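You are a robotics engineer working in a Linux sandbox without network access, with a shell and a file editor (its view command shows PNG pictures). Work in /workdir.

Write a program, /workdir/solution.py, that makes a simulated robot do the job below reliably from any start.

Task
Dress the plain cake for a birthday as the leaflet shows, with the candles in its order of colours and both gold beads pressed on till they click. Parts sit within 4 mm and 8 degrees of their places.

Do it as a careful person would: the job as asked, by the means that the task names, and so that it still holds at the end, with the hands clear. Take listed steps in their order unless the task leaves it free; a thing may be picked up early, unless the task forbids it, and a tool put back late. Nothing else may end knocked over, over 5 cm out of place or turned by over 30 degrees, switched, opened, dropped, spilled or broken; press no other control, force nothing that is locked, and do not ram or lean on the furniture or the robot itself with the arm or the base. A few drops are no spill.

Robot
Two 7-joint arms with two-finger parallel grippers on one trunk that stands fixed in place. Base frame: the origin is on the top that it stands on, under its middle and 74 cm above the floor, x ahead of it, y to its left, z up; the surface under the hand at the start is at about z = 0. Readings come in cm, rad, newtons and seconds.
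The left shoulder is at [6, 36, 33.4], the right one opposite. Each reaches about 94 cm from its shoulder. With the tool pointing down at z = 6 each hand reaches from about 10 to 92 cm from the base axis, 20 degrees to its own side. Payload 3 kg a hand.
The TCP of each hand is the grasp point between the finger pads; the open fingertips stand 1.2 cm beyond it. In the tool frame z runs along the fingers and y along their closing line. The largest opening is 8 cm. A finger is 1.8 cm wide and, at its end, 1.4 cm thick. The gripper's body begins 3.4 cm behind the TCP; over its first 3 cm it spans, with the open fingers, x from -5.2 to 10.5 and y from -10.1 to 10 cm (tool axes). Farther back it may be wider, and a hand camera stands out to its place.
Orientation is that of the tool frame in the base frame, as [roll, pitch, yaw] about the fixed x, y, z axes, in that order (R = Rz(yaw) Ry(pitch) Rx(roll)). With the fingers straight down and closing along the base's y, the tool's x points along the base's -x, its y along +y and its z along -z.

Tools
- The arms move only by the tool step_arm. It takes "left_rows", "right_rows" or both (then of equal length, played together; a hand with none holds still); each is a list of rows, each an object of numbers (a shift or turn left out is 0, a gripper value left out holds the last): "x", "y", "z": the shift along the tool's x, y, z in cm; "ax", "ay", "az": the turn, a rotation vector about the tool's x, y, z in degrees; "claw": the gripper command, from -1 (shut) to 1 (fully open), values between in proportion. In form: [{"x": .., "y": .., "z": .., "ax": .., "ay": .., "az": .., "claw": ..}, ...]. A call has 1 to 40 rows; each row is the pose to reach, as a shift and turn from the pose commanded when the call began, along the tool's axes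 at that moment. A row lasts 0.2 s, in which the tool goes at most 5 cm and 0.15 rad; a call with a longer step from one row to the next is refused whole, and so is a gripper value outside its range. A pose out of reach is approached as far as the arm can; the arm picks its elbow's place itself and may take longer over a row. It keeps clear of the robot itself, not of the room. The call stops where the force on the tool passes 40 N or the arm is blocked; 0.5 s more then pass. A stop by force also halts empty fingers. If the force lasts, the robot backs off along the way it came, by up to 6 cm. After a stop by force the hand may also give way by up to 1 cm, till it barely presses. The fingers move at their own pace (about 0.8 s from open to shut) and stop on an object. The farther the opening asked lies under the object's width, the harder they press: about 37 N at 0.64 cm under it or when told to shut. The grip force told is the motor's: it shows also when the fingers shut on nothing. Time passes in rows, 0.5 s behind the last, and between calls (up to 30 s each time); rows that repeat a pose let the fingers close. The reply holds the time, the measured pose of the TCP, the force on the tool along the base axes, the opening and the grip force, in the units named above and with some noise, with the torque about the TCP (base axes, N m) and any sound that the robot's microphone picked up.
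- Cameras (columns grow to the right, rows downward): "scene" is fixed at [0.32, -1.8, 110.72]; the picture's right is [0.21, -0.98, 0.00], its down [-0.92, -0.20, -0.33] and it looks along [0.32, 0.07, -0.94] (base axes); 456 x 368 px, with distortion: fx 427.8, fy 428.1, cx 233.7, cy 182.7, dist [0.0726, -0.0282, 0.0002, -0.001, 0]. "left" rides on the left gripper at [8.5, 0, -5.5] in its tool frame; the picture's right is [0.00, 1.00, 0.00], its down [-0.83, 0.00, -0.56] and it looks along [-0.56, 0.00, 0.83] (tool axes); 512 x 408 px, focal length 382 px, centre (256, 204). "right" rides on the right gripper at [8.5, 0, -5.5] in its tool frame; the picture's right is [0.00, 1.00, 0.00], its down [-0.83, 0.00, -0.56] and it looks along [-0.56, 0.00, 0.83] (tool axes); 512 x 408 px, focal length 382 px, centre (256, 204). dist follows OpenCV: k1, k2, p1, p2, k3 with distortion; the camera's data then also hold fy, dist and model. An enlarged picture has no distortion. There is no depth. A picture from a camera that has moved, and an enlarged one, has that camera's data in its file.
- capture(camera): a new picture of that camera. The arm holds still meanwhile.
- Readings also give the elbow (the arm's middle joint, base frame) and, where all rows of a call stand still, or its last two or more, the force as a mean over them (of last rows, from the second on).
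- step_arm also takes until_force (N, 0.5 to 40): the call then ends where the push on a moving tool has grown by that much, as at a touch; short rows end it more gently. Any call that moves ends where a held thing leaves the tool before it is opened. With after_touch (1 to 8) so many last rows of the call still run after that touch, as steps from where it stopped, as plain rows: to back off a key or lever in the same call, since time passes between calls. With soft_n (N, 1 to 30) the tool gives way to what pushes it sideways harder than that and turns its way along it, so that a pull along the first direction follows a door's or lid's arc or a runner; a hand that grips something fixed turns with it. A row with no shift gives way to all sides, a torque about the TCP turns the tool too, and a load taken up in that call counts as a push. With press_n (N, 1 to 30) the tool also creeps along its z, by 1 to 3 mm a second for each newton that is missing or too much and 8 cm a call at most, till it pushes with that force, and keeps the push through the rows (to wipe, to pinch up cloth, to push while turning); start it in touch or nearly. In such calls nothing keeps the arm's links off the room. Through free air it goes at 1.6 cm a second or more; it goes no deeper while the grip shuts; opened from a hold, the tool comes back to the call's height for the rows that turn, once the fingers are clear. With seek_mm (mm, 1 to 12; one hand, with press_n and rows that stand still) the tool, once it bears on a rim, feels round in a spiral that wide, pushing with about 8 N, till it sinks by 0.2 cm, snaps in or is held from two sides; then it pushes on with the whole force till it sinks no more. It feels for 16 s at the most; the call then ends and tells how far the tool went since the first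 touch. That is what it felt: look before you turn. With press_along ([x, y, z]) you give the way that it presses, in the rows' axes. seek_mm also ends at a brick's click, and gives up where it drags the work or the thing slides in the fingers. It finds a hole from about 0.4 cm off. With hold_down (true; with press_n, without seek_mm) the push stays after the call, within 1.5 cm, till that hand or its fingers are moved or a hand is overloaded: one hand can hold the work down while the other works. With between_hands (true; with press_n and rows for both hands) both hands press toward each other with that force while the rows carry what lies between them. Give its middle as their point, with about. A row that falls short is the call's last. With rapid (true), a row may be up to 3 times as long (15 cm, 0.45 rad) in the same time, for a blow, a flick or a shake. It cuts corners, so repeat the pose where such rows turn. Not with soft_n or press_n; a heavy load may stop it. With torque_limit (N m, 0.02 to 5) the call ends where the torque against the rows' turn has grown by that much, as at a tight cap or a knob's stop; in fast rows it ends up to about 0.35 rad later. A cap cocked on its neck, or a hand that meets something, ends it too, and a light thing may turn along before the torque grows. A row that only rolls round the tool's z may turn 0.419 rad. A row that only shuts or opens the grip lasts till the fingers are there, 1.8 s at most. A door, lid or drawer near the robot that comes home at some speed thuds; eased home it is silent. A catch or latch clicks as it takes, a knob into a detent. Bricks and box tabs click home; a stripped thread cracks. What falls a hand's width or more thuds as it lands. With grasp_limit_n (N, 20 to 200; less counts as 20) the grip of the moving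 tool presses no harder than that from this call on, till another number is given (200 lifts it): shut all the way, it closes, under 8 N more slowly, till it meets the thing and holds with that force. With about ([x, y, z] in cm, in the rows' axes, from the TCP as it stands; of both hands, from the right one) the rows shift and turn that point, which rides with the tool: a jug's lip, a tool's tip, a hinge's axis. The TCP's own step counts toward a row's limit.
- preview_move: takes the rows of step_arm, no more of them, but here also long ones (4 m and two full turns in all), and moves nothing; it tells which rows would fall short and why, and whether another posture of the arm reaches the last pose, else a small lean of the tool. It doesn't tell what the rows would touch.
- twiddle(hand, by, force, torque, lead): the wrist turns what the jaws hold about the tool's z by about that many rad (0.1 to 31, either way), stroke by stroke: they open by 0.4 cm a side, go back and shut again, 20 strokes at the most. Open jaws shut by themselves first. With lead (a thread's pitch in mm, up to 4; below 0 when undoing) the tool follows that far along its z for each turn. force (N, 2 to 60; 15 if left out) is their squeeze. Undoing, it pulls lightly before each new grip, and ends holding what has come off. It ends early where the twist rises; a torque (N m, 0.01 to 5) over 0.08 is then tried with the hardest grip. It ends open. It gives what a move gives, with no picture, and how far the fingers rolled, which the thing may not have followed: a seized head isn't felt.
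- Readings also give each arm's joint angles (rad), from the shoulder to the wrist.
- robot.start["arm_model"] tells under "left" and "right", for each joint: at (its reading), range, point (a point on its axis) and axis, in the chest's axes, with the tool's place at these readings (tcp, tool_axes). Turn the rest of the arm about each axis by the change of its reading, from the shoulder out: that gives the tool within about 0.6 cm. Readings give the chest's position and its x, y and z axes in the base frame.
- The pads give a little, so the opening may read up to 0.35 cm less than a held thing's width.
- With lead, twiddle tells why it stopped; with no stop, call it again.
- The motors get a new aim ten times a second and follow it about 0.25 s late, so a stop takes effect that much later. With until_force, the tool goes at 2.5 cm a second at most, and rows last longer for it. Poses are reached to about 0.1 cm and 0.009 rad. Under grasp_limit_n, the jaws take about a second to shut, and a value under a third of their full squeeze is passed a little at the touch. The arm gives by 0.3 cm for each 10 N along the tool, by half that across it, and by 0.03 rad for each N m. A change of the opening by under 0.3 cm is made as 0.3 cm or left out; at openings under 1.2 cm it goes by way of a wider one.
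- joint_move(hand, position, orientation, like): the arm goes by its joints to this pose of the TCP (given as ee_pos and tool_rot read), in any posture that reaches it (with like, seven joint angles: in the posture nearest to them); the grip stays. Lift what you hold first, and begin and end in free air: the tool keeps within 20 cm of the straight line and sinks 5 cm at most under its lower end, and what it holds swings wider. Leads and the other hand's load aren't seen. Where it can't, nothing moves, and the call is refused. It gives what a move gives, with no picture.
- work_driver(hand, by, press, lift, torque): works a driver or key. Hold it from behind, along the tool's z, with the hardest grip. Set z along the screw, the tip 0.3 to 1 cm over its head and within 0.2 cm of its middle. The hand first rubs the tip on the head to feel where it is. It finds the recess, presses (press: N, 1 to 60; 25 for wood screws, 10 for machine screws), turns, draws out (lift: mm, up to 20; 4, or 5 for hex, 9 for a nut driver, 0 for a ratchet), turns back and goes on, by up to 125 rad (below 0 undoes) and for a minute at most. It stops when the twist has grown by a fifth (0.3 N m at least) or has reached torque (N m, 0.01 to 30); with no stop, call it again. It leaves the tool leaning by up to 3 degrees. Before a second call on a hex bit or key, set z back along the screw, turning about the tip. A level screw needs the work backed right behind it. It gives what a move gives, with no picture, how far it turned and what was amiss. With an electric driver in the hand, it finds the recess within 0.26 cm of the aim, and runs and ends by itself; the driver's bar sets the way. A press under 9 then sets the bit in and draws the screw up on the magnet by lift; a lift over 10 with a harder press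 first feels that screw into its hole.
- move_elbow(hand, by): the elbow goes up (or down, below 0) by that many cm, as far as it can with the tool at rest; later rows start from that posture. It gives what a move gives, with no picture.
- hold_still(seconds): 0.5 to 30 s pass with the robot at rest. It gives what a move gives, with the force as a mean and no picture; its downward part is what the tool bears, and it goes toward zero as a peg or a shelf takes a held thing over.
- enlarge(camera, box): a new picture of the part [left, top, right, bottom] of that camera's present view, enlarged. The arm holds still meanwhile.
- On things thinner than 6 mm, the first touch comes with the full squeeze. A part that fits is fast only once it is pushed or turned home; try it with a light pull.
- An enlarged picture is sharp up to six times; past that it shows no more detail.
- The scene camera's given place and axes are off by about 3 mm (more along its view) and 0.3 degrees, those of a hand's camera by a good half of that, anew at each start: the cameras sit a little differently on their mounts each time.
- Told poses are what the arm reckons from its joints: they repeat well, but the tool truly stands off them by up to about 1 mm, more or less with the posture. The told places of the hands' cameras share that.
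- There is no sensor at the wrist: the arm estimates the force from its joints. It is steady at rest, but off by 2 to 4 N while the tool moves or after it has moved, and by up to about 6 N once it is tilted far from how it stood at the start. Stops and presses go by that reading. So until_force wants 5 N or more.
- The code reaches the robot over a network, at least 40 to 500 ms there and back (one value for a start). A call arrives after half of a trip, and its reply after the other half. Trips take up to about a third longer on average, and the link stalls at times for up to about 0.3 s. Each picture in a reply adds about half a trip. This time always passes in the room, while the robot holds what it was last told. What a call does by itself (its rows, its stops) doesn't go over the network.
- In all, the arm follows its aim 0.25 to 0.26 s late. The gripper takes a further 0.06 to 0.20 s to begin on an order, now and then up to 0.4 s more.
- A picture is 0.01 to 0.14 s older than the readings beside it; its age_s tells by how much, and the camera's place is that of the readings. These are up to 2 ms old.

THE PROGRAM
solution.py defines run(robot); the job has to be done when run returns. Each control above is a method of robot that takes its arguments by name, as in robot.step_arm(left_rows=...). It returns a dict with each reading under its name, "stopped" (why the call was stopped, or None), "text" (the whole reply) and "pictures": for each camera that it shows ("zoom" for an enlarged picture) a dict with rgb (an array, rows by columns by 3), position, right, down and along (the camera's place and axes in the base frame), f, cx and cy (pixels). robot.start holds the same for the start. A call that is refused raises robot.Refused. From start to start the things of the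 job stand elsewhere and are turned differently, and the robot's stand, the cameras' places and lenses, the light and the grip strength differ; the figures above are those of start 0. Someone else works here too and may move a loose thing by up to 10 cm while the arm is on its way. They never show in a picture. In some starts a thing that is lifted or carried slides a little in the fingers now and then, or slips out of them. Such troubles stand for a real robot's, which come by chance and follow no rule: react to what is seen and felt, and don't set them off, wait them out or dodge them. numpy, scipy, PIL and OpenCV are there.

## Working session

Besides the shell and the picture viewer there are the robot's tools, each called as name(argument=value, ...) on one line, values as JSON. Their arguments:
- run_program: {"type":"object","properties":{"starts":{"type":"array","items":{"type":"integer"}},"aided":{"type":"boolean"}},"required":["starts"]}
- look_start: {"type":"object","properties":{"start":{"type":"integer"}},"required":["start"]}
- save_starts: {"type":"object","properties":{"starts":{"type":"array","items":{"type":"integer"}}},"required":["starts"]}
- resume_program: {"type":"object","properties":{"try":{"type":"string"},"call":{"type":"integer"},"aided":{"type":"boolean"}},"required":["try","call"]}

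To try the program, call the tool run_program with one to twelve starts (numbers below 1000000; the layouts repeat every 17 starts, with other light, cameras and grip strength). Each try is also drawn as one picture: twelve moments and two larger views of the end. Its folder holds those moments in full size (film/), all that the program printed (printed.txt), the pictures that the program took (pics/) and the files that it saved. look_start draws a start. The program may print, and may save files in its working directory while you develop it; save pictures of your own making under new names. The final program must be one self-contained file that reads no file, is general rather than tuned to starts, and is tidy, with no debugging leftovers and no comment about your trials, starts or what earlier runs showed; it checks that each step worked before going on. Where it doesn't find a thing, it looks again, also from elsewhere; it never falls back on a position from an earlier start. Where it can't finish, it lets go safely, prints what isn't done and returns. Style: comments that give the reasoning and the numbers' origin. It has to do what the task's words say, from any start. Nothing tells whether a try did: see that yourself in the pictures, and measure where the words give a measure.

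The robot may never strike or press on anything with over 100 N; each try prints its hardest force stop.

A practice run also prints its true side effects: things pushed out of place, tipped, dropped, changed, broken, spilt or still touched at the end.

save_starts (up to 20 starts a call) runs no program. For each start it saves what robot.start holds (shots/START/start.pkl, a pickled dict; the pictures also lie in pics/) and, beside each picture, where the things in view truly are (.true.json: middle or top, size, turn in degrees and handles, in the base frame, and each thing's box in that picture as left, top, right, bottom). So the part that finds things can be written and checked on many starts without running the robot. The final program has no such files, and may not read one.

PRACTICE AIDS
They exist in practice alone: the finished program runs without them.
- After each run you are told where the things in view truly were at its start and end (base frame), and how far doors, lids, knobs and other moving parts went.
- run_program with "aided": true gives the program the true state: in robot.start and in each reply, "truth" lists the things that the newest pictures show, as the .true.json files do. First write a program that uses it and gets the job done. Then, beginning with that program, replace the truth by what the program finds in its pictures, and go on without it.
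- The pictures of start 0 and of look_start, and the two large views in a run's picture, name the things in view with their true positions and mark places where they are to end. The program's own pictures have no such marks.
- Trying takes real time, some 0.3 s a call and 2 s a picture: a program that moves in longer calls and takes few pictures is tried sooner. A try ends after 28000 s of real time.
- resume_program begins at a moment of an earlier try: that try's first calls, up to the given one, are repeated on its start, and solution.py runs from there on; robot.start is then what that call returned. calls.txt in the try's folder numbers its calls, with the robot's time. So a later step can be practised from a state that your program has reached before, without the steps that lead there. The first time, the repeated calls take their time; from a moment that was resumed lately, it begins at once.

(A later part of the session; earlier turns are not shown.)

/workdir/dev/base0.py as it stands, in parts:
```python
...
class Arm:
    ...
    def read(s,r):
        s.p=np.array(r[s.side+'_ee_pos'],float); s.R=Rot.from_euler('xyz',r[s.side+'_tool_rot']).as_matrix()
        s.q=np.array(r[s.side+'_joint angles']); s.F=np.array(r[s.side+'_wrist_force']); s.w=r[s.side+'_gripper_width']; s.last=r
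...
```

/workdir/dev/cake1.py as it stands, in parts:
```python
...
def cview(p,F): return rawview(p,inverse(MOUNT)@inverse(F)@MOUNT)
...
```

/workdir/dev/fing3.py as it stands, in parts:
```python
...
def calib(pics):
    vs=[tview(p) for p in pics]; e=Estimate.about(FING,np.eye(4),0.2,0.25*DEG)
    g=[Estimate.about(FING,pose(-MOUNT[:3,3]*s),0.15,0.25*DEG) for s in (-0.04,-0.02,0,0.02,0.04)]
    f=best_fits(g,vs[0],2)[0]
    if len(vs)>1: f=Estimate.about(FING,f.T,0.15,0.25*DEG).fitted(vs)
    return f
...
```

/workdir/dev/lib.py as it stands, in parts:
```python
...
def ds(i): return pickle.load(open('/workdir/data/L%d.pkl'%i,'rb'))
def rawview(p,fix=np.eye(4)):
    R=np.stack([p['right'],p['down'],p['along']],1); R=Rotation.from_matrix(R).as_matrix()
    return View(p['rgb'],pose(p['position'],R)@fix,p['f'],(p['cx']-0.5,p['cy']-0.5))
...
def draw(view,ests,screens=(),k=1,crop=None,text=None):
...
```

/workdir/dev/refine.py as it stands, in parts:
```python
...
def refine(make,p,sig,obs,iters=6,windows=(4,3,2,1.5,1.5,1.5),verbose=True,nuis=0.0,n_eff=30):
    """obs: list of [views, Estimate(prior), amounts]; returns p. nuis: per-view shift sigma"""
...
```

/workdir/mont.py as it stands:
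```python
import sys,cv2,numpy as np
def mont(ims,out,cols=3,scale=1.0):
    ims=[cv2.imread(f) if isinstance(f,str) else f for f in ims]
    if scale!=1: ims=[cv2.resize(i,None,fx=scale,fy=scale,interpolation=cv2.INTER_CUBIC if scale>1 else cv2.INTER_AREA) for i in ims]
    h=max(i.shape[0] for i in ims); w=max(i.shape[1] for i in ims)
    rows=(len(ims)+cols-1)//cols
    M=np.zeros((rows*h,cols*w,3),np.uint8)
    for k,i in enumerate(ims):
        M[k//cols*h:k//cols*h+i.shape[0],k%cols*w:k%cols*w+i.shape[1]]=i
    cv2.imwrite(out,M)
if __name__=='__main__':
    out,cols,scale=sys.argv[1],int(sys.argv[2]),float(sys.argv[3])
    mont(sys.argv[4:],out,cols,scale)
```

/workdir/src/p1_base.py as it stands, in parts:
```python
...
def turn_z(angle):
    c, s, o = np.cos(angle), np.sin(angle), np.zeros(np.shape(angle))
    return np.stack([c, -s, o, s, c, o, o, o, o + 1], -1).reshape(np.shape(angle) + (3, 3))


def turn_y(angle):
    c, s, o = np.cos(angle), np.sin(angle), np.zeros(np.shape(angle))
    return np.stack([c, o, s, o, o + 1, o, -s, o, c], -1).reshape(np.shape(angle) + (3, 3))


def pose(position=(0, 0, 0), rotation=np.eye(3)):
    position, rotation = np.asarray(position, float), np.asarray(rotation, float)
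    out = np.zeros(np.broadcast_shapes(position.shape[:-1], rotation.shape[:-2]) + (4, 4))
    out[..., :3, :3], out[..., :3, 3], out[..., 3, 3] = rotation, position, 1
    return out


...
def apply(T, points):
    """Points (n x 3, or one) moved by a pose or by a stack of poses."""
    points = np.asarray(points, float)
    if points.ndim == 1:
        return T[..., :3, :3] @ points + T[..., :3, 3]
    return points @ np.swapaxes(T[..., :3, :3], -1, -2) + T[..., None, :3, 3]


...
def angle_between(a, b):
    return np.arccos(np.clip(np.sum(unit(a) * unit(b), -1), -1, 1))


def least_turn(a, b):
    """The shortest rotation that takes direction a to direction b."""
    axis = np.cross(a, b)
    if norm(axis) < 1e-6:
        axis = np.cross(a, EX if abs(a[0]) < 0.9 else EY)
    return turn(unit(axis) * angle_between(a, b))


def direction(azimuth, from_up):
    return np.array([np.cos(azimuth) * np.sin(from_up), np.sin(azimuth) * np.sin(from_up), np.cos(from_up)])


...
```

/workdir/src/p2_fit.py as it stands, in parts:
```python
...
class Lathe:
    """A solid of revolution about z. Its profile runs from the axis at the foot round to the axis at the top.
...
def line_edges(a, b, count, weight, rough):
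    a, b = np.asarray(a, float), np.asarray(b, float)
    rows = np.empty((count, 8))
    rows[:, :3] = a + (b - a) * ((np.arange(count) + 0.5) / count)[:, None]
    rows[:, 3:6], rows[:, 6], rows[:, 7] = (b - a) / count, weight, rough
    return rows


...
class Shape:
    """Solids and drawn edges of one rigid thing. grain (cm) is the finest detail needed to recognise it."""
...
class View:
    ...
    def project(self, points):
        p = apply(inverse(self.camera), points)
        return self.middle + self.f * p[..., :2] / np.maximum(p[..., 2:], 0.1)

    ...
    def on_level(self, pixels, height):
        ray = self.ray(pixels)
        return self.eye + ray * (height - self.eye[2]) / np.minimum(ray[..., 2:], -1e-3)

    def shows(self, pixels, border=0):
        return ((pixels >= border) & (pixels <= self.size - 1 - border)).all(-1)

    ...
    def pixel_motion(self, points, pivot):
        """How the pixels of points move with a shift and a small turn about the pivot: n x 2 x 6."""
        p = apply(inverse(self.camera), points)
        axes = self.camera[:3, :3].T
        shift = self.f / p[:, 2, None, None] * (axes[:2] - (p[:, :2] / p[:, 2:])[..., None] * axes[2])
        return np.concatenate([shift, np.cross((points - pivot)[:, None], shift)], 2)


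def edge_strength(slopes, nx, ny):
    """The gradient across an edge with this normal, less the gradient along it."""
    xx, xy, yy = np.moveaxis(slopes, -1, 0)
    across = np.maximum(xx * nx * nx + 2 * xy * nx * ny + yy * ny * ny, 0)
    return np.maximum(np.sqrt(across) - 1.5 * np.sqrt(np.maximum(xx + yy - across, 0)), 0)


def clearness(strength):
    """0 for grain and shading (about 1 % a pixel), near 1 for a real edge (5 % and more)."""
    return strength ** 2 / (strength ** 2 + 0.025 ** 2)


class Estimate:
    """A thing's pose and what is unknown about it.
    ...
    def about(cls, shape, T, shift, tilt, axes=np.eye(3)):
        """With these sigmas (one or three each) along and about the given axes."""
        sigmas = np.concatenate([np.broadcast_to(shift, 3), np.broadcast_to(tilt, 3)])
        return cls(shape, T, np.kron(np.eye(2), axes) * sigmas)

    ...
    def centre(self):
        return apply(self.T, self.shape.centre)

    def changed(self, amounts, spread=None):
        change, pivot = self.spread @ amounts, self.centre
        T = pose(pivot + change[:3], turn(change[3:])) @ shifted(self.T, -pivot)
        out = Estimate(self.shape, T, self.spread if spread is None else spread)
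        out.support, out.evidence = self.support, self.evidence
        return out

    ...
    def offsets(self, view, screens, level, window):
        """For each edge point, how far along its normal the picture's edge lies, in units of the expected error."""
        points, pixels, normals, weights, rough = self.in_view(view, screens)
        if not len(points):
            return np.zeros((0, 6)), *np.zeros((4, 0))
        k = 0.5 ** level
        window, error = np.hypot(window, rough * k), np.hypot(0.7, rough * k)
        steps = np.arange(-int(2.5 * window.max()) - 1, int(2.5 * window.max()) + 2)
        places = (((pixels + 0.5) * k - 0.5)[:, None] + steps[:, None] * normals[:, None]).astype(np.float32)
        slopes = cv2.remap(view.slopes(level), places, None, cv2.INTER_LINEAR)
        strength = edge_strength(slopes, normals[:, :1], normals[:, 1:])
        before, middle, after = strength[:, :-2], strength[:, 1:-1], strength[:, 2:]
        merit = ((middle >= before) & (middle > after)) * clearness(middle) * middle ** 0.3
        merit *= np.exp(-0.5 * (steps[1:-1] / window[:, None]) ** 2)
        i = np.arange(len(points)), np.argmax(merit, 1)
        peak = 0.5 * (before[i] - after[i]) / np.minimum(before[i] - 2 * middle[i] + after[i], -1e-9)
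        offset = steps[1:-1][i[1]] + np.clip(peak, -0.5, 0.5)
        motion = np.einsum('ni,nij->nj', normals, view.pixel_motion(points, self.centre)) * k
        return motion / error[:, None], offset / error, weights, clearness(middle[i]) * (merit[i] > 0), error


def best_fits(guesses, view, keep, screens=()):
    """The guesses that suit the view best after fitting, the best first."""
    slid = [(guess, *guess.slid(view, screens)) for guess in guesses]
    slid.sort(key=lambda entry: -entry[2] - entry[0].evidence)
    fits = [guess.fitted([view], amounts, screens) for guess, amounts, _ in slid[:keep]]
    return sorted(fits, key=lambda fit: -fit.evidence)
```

View /workdir/v/a.png

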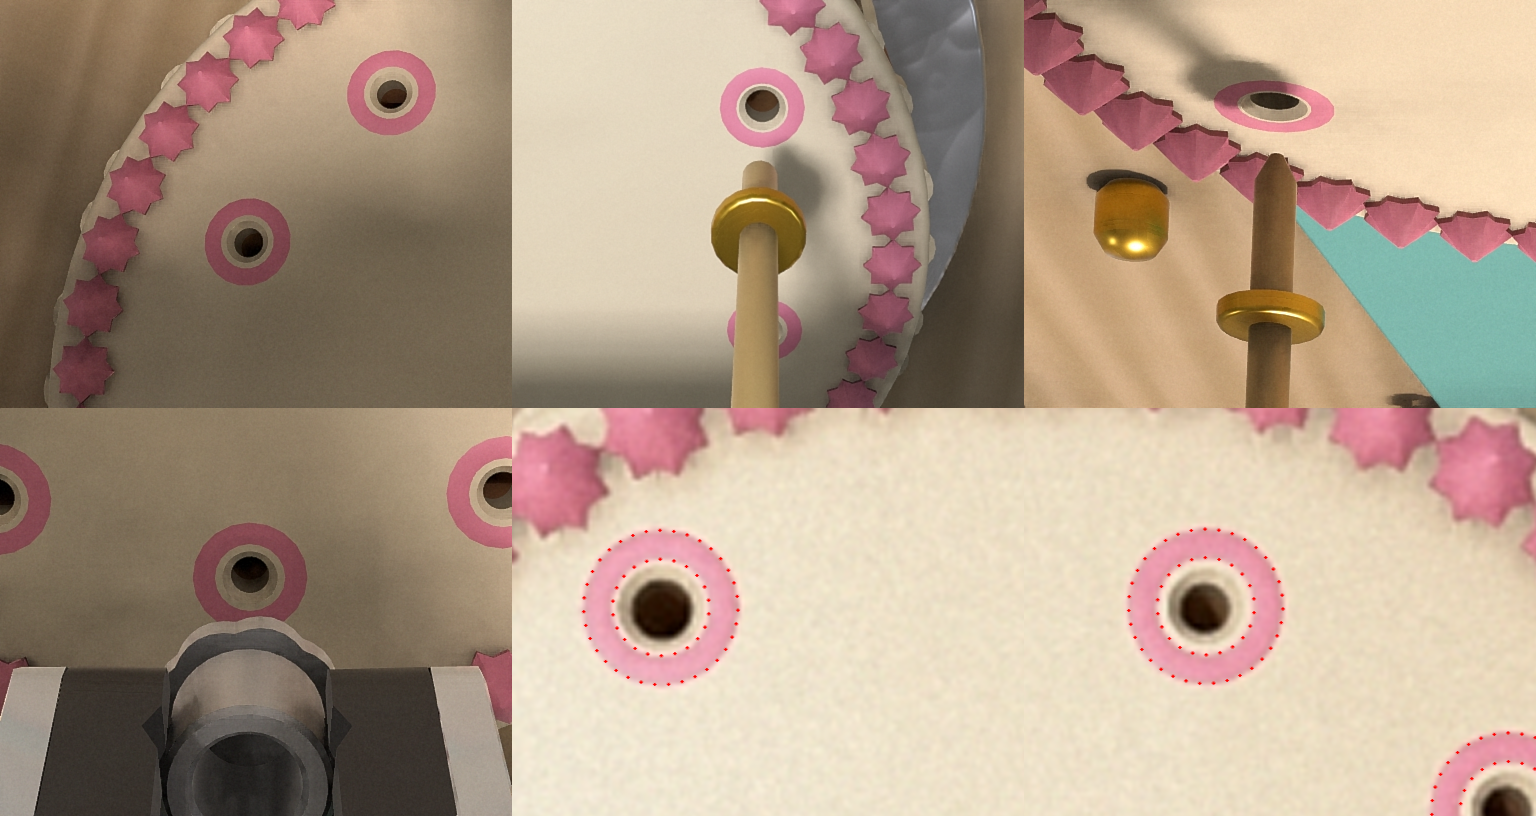

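```bash
cd /workdir
python3 mont.py v/a.png 4 1 runs/010_start0/pics/126_zoom.png runs/007_start0/pics/055_zoom.png runs/012_start0/pics/224_zoom.png runs/004_start0/pics/036_zoom.png runs/007_start0/pics/016_zoom.png runs/004_start0/pics/031_zoom.png runs/006_start0/pics/018_zoom.png runs/012_start0/pics/211_zoom.png
```

```text
(no output)
```

View /workdir/v/a.png

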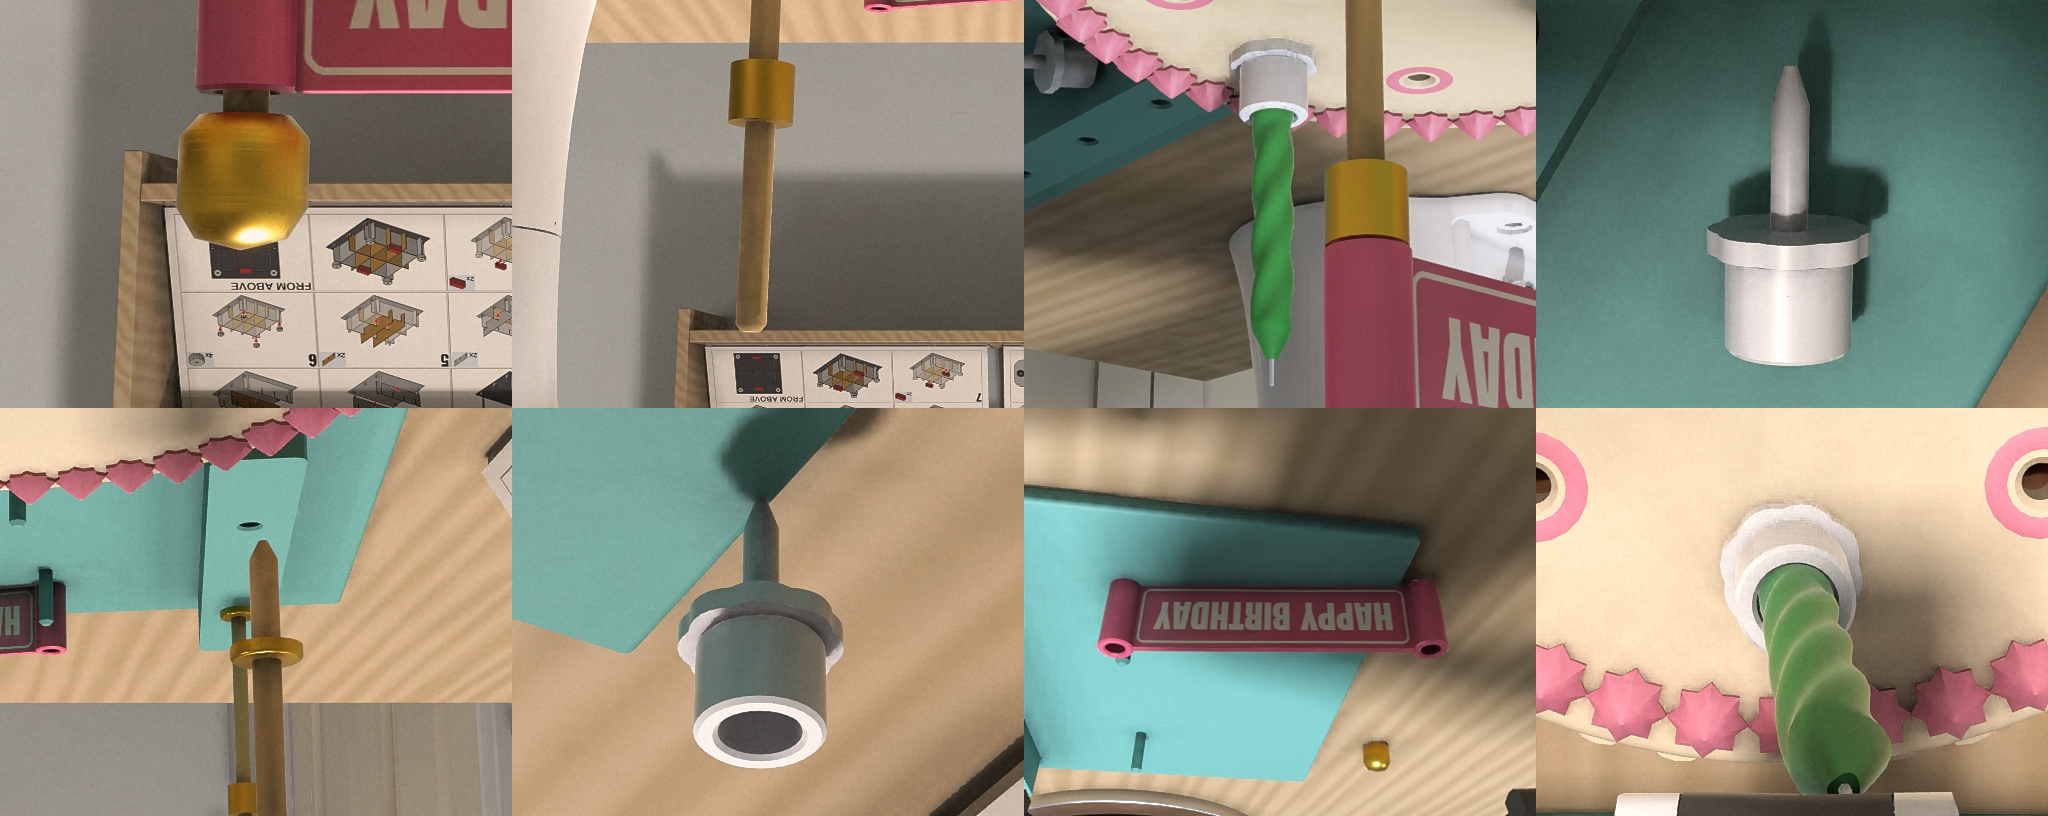

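```bash
cd /workdir; cat > dev/parts1.py <<'E'
from refine import *
import io,contextlib
with contextlib.redirect_stdout(io.StringIO()):
    from fing3 import calib
    from cake1 import cview
HP=[0.09,0.55,0.25,2.2,2.52,1.0,0.82,3.7,0.61,0.51,3.6]
def holder(p):
    return Shape((0,0,1.85),0.07,0.12,[Lathe([(0,0,0,0),(p[0],0,.5,0),(p[2],p[1],0,0),(p[2],p[3],.4,.0),(p[5]-.1,p[3],0,.03),(p[5],p[3],.6,.03),(p[5],p[4],.6,.03),(p[5]-.1,p[4],0,0),(p[6],p[4],.4,0),(p[6],p[7],.7,0),(p[8],p[7],.5,0),(p[9],p[10],1,0),(p[9],2.7,0,0),(0,2.7,0,0)])])
BP=[0.32,0.53,0.8,0.27,0.85,0.75,0.82,1.17,0.57,1.55,0.2,1.7]
def bead(p):
    return Shape((0,0,0.85),0.04,0.08,[Lathe([(0,0.9,0,0),(p[0],0.9,0,0),(p[0],0,2,0),(p[1],0,0,0),(p[2],p[3],0,0),(p[4],p[5],0,0),(p[6],p[7],0,0),(p[8],p[9],0,0),(p[10],p[11],0,0),(0,p[11]+.01,0,0)])])
def guesses(shape,c,h,tilts,step,sz=0.5):
    la=shape.solids[0]; out=[]
    for t in np.array(tilts)*DEG:
        n=max(1,int(round(2*np.pi*np.sin(t)/(step*DEG))))
        low=((la.z-shape.centre[2])*np.cos(t)-la.r*np.sin(t)).min()
        for a in np.arange(n)*2*np.pi/n:
            R=turn_z(a)@turn_y(t)
            out.append(Estimate.about(shape,pose(np.array([c[0],c[1],h-low])-R@shape.centre,R),(.4,.4,sz),10*DEG))
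    return out
def cases(name):
    for i in range(17):
        data,seen=ds(i); F={s:calib([d['pic'] for d in data if d['tag']=='survey' and d['side']==s][:1]).T for s in ('left','right')}
        for d in data:
            if d['tag'].startswith(name):
                c=eval(d['tag'][len(name):]); yield i,cview(d['pic'],F[d['side']]),seen[(name,tuple(c))]
if __name__=='__main__':
  for name,make,p,tilts,out,crop,k in (('candle holder',holder,HP,(0,25,50,75,100,125,150,180),'a',200,1),('pole bead',bead,BP,(0,30,60,90,124,150,180),'b',200,1.7)):
    shape=make(p); ims=[]; obs=[]; t0=time.time(); err=[]
    for i,v,t in cases(name):
        c=np.array(t['centre']); 
        f=best_fits(guesses(shape,c+np.random.randn(3)*.25,0.4,tilts,20),v,8); e=f[0]
        tilt=np.arccos(e.T[2,2])/DEG; other=[g for g in f if angle_between(g.T[:3,2],e.T[:3,2])>25*DEG]
        ims.append(draw(v,e,k=k,crop=crop,text='%d t%d/%d s%.2f e%.1f/%.1f'%(i,t['tilt'],tilt,e.support,e.evidence,other[0].evidence if other else -9)))
        err.append(np.r_[e.centre-c,tilt-t['tilt']])
        if abs(tilt-t['tilt'])<12:
            R=least_turn(e.T[:3,2],direction(np.arctan2(e.T[1,2],e.T[0,2]),t['tilt']*DEG))@e.T[:3,:3]
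            cc=v.on_level(v.project(e.centre),c[2]-.03)
            obs.append([[v],Estimate.about(shape,pose(cc-R@shape.centre,R),(.2,.2,.08),(.02,.02,.1)),np.zeros(6)])
    err=np.array(err); print(name,time.time()-t0,np.median(err,0),np.percentile(np.abs(err),90,0),np.abs(err).max(0))
    mont([cv2.resize(m,None,fx=.8,fy=.8,interpolation=cv2.INTER_AREA) for m in ims] if out=='a' else ims,'v/%s.png'%out,12 if out=='a' else 9,1)
    q,s=refine(make,p,np.full(len(p),.04),obs,iters=5,windows=(2,1.5),verbose=False); print(q,s)
E
python3 dev/parts1.py
```

```text
candle holder 35.7939248085022 [-0.    -0.045  0.106  0.584] [0.204 0.211 0.466 5.431] [ 0.359  0.558  0.758 19.199]
[0.071 0.549 0.237 2.125 2.427 1.031 0.822 3.707 0.518 0.521 3.689] [0.005 0.017 0.002 0.008 0.008 0.001 0.001 0.007 0.001 0.007 0.016]
pole bead 14.07480239868164 [-0.099 -0.039 -0.199 89.695] [  0.252   0.327   0.865 156.332] [  0.449   0.452   1.147 171.716]
[0.326 0.588 0.833 0.304 0.841 0.75  0.827 1.209 0.584 1.582 0.202 1.689] [0.003 0.014 0.005 0.013 0.006 0.039 0.006 0.018 0.019 0.02  0.038 0.016]
```

View /workdir/v/b.png

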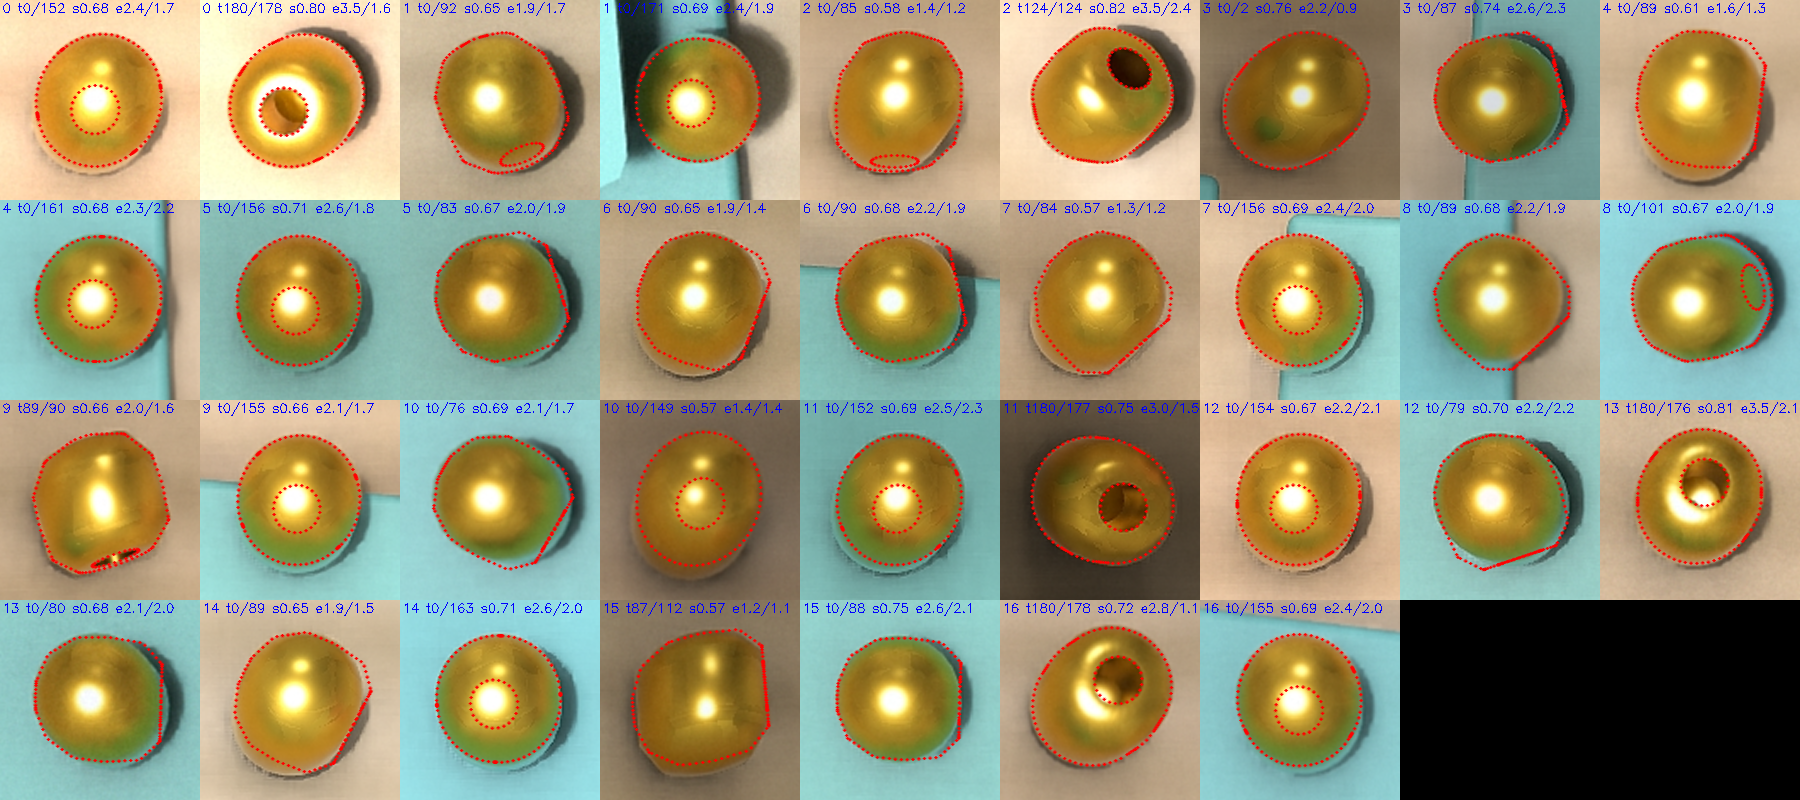

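```bash
cd /workdir; python3 - <<'E'
s=open('src/p2_fit.py').read()
old=s[s.index("        steps = np.arange(-int(2.5"):s.index("def best_fits")]
new='''        steps = np.arange(-int(2.5 * window.max()) - 3, int(2.5 * window.max()) + 4)
        places = (((pixels + 0.5) * k - 0.5)[:, None] + steps[:, None] * normals[:, None]).astype(np.float32)
        slopes = cv2.remap(view.slopes(level), places, None, cv2.INTER_LINEAR)
        strength = edge_strength(slopes, normals[:, :1], normals[:, 1:])
        # An edge is a narrow peak; shading and gleams are wide, and cancel against their values 3 pixels aside.
        before, middle, after = strength[:, 2:-4], strength[:, 3:-3], strength[:, 4:-2]
        sharp = np.maximum(middle - (strength[:, :-6] + strength[:, 6:]) / 2, 0)
        merit = ((middle >= before) & (middle > after)) * clearness(1.5 * sharp) * sharp ** 0.2
        merit *= np.exp(-0.5 * (steps[3:-3] / window[:, None]) ** 2)
        i = np.arange(len(points)), np.argmax(merit, 1)
        peak = 0.5 * (before[i] - after[i]) / np.minimum(before[i] - 2 * middle[i] + after[i], -1e-9)
        offset = steps[3:-3][i[1]] + np.clip(peak, -0.5, 0.5)
        motion = np.einsum('ni,nij->nj', normals, view.pixel_motion(points, self.centre)) * k
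        return motion / error[:, None], offset / error, weights, clearness(1.5 * sharp[i]) * (merit[i] > 0), error


'''
open('src/p2_fit.py','w').write(s.replace(old,new))
s=open('dev/parts1.py').read()
s=s.replace("(0,30,60,90,124,150,180)","(0,88,124,180)").replace("(.4,.4,sz),10*DEG))","(.4,.4,sz),np.array([3,3,10])*DEG if len(tilts)<5 else 10*DEG))").replace("HP=[0.09,0.55,0.25,2.2,2.52,1.0,0.82,3.7,0.61,0.51,3.6]","HP=[0.08,0.55,0.24,2.12,2.42,1.02,0.82,3.7,0.61,0.52,3.6]").replace("BP=[0.32,0.53,0.8,0.27,0.85,0.75,0.82,1.17,0.57,1.55,0.2,1.7]","BP=[0.326,0.588,0.833,0.304,0.845,0.75,0.83,1.209,0.584,1.582,0.202,1.689]").replace("v,8)","v,12)")
open('dev/parts1.py','w').write(s)
E
python3 dev/parts1.py
```

```text
candle holder 47.12881278991699 [-0.003 -0.007 -0.055  0.4  ] [0.179 0.197 0.327 2.782] [0.3   0.47  0.586 7.89 ]
[0.074 0.543 0.236 2.111 2.412 1.031 0.821 3.696 0.518 0.519 3.686] [0.005 0.017 0.002 0.007 0.008 0.001 0.001 0.007 0.001 0.006 0.013]
pole bead 13.830304384231567 [-0.059  0.06  -0.136  4.701] [  0.267   0.189   0.714 110.277] [  0.296   0.236   1.097 174.87 ]
[0.325 0.586 0.798 0.246 0.84  0.771 0.832 1.189 0.609 1.549 0.202 1.69 ] [0.006 0.011 0.004 0.013 0.002 0.032 0.002 0.012 0.015 0.016 0.034 0.014]
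```

View /workdir/v/b.png

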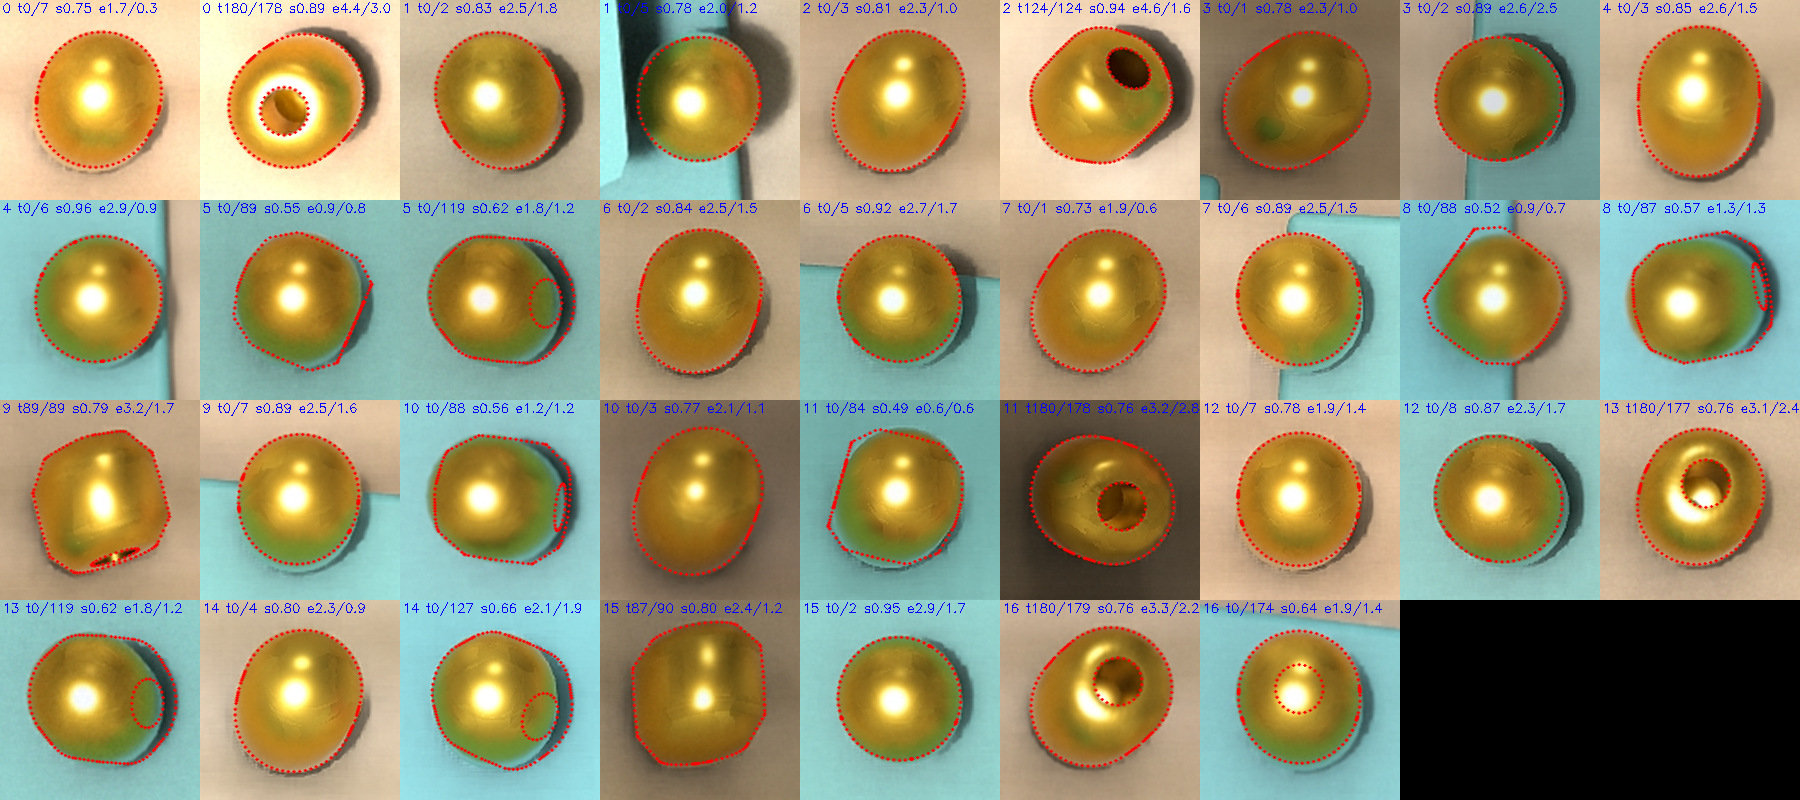

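```bash
cd /workdir; cat > dev/col1.py <<'E'
from parts1 import *
import collections
S=collections.defaultdict(list)
def samp(v,P,r=0):
    u=np.round(v.project(np.array(P,float))).astype(int)
    if not v.shows(u,4) or (u[1]>300 and abs(u[0]-256)>120): return None
    return np.median(v.rgb[u[1]-r:u[1]+r+1,u[0]-r:u[0]+r+1].reshape(-1,3),0)
for i in range(17):
    data,seen=ds(i)
    for j,d in enumerate([d for d in data if d['tag']=='survey']):
        v=cview(d['pic'],calib([d['pic']]).T)
        def add(n,P,r=0):
            c=samp(v,P,r)
            if c is not None: S[n].append(c)
        add('table',(14,v.eye[1]*.5,0),3); add('table',(54,v.eye[1]*1.2,0),3) if abs(v.eye[1])>20 else 0
        for (n,c),t in seen.items():
            c=np.array(c)
            if n.endswith('candle'): add(n,c+[0,0,1.2],1)
            if n=='pole bead': add(n,c+[.4,.4,0]);add(n,c+[-.4,-.4,0])
            if n=='candle holder' and t['tilt']<5: add(n,c+[.7,0,1.8]); add(n,c+[-.7,0,1.8])
            if n=='birthday banner': add(n,c+[0,0,1.3*(t['tilt']<5)])
            if n=='iced plain cake': add(n,[c[0],c[1],7.5],3); add('plate',[c[0]+11,c[1],.5],1)
            if n.endswith('board'): add('board',c+[-2,3,-.8],2)
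            if n=='banner pole': add('rod',c+[0,0,7]); add('collar',c+[0.45,0,3.2])
            if 'leaflet' in n: add('leaflet',c+[-8,0,-11],2)
for n,c in S.items():
    c=np.array(c)+3.; L=np.log(c); a=L[:,0]-L[:,1]; b=L[:,1]-L[:,2]
    print('%-16s n=%3d'%(n,len(c)),'R/G',np.round(np.percentile(a,[2,10,50,90,98]),2),'G/B',np.round(np.percentile(b,[2,10,50,90,98]),2),'max',np.percentile(c.max(1),[2,50,98]).round())
v=rawview([d for d in ds(1)[0] if d['tag']=='survey'][0]['pic']); print(v.rgb[170,285],v.rgb[128,330])
E
python3 dev/col1.py
```

```text
table            n= 85 R/G [0.08 0.09 0.13 0.18 0.2 ] G/B [0.14 0.16 0.21 0.27 0.29] max [ 79. 184. 236.]
iced plain cake  n= 35 R/G [0.   0.   0.05 0.09 0.12] G/B [0.05 0.06 0.12 0.16 0.18] max [162. 229. 258.]
plate            n= 47 R/G [-0.04 -0.02  0.    0.04  0.06] G/B [-0.03 -0.02  0.01  0.04  0.09] max [103. 218. 258.]
red candle       n= 34 R/G [0.51 0.55 0.93 1.1  1.12] G/B [-0.01  0.02  0.07  0.14  0.17] max [ 83. 120. 193.]
candle holder    n=180 R/G [-0.16 -0.06 -0.01  0.02  0.09] G/B [-0.06 -0.04 -0.01  0.02  0.07] max [ 86. 220. 258.]
yellow candle    n= 18 R/G [0.1  0.11 0.16 0.19 0.2 ] G/B [0.69 0.75 0.97 1.15 1.2 ] max [139. 214. 248.]
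green candle     n= 34 R/G [-0.85 -0.81 -0.75 -0.7  -0.65] G/B [0.36 0.39 0.55 0.66 0.69] max [ 74.  98. 143.]
blue candle      n= 30 R/G [-0.7  -0.67 -0.57 -0.42 -0.32] G/B [-0.63 -0.59 -0.54 -0.44 -0.36] max [ 96. 126. 182.]
purple candle    n= 27 R/G [0.12 0.17 0.31 0.42 0.46] G/B [-0.76 -0.74 -0.65 -0.42 -0.37] max [ 80. 132. 183.]
rod              n= 42 R/G [0.02 0.07 0.17 0.23 0.26] G/B [0.16 0.19 0.36 0.49 0.56] max [ 81. 157. 258.]
collar           n= 50 R/G [-0.03 -0.02  0.03  0.23  0.27] G/B [0.   0.01 0.38 0.75 0.91] max [ 79. 224. 258.]
birthday banner  n= 24 R/G [0.05 0.1  0.23 0.44 0.48] G/B [-0.14 -0.13 -0.09 -0.01  0.1 ] max [132. 216. 252.]
pole bead        n=120 R/G [-0.23  0.02  0.23  0.34  0.4 ] G/B [0.36 0.5  0.98 1.46 1.69] max [ 79. 142. 253.]
leaflet          n=  5 R/G [0.02 0.03 0.04 0.07 0.08] G/B [0.02 0.02 0.03 0.04 0.05] max [135. 212. 236.]
board            n=  2 R/G [-0.3 -0.3 -0.3 -0.3 -0.3] G/B [0.03 0.04 0.04 0.04 0.04] max [206. 206. 207.]
[132 118 116] [87 79 83]
```

```bash
cd /workdir; cat > dev/board1.py <<'E'
from parts1 import *
def rect(x,y0,y1,z,n):
    c=[(-x,y0,z),(x,y0,z),(x,y1,z),(-x,y1,z),(-x,y0,z)]
    return [line_edges(a,b,m,1,0) for a,b,m in zip(c,c[1:],n*2)]
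def mk(rows,circles=()):
    s=Shape((0,0,0.8),0.25,0.4,circles=circles); s.drawn=np.vstack([s.drawn]+rows); return s
def cb(p): return mk(rect(p[0],-p[1],p[1],.8,[50,50])+rect(p[2],p[3],p[4],p[5],[50,6])+rect(p[6],p[7],p[8],p[9],[50,6]),[((k*p[10],p[11],p[5]),p[12]) for k in range(-2,3)])
def bb(p): return mk(rect(p[0],-p[1],p[1],.8,[50,50])+rect(p[2],p[3],p[4],p[5],[50,6]))
CB=[12.5,12,11,-7.5,-4.5,3.2,11,2.6,5.4,3.2,4.4,-6,.3]; BB=[12.5,12,11,5.5,8.5,3.2]
def sheet(p):
    up=np.array([0,np.cos(p[0]),np.sin(p[0])]); o=np.array([0,-9.65,p[3]])
    P=lambda u,v:o+EX*u+up*v
    c=[P(-p[1],0),P(p[1],0),P(p[1],p[2]),P(-p[1],p[2]),P(-p[1],0)]
    s=Shape(P(0,15),0.3,0.5); s.drawn=np.vstack([line_edges(a,b,60,1,0) for a,b in zip(c,c[1:])]); s.P=P; return s
if __name__=='__main__':
    oc=[];ob=[];ol=[];ims=[];LP=[62*DEG,21,29.7,0.2]
    for i in range(17):
        data,seen=ds(i); S=[d for d in data if d['tag']=='survey']; V=[cview(d['pic'],calib([d['pic']]).T) for d in S]
        T={}
        for (n,c),t in seen.items(): T.setdefault(n,[]).append(t)
        c=T['blue candle'][0]; R=turn_z(c['yaw']*DEG); Tc=pose(np.array(c['centre'])*[1,1,0]-R@[0,4,0],R)
        oc.append([[V[0]],Estimate.about(None,Tc,(.07,.07,.03),(.001,.001,.01)),np.zeros(6)])
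        c=T['banner pole']; R=turn_z(c[0]['yaw']*DEG); Tb=pose(np.mean([t['centre'] for t in c],0)*[1,1,0]-R@[0,7,0],R)
        ob.append([[V[1]],Estimate.about(None,Tb,(.07,.07,.03),(.001,.001,.01)),np.zeros(6)])
        c=T['birthday cake leaflet'][0]; Tl=pose(np.array(c['centre'])*[1,1,0],turn_z(c['yaw']*DEG))
        vl=cview([d for d in data if d['tag']=='leaflet'][0]['pic'],calib([S[2]['pic']]).T)
        ol.append([[vl,V[2]],Estimate.about(None,Tl,(.3,.3,.03),(.001,.001,.01)),np.zeros(6)])
    for mkf,p,obs in ((cb,CB,oc),(bb,BB,ob),(sheet,LP,ol)):
        q,s=refine(mkf,p,np.full(len(p),.3),obs,iters=8,windows=(4,3,2,1.5),verbose=False,nuis=0.1); print(q,s)
        for k in (3,10):
            o=obs[k]; ims.append(draw(o[0][0],o[1].changed(o[2]),k=1.3))
        print(np.mean([o[1].spread@o[2] for o in obs],0))
    mont(ims,'v/a.png',3,1)
    # rectified leaflet
    sh=sheet(q); u,v=np.meshgrid(np.arange(-21,21,.04),np.arange(29.7,0,-.04)); acc=[]
    for o in ol:
        P=apply(o[1].changed(o[2]).T,sh.P(0,0)+u[...,None]*EX+v[...,None]*(sh.P(0,1)-sh.P(0,0)))
        acc.append(cv2.remap(o[0][0].rgb,o[0][0].project(P).astype(np.float32),None,cv2.INTER_CUBIC))
    cv2.imwrite('v/b.png',np.median(acc,0).astype(np.uint8)[:,:,::-1])
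E
python3 dev/board1.py
```

```text
Traceback (most recent call last):
  File "/workdir/dev/board1.py", line 25, in <module>
    c=T['birthday cake leaflet'][0]; Tl=pose(np.array(c['centre'])*[1,1,0],turn_z(c['yaw']*DEG))
      ~^^^^^^^^^^^^^^^^^^^^^^^^^
KeyError: 'birthday cake leaflet'
```

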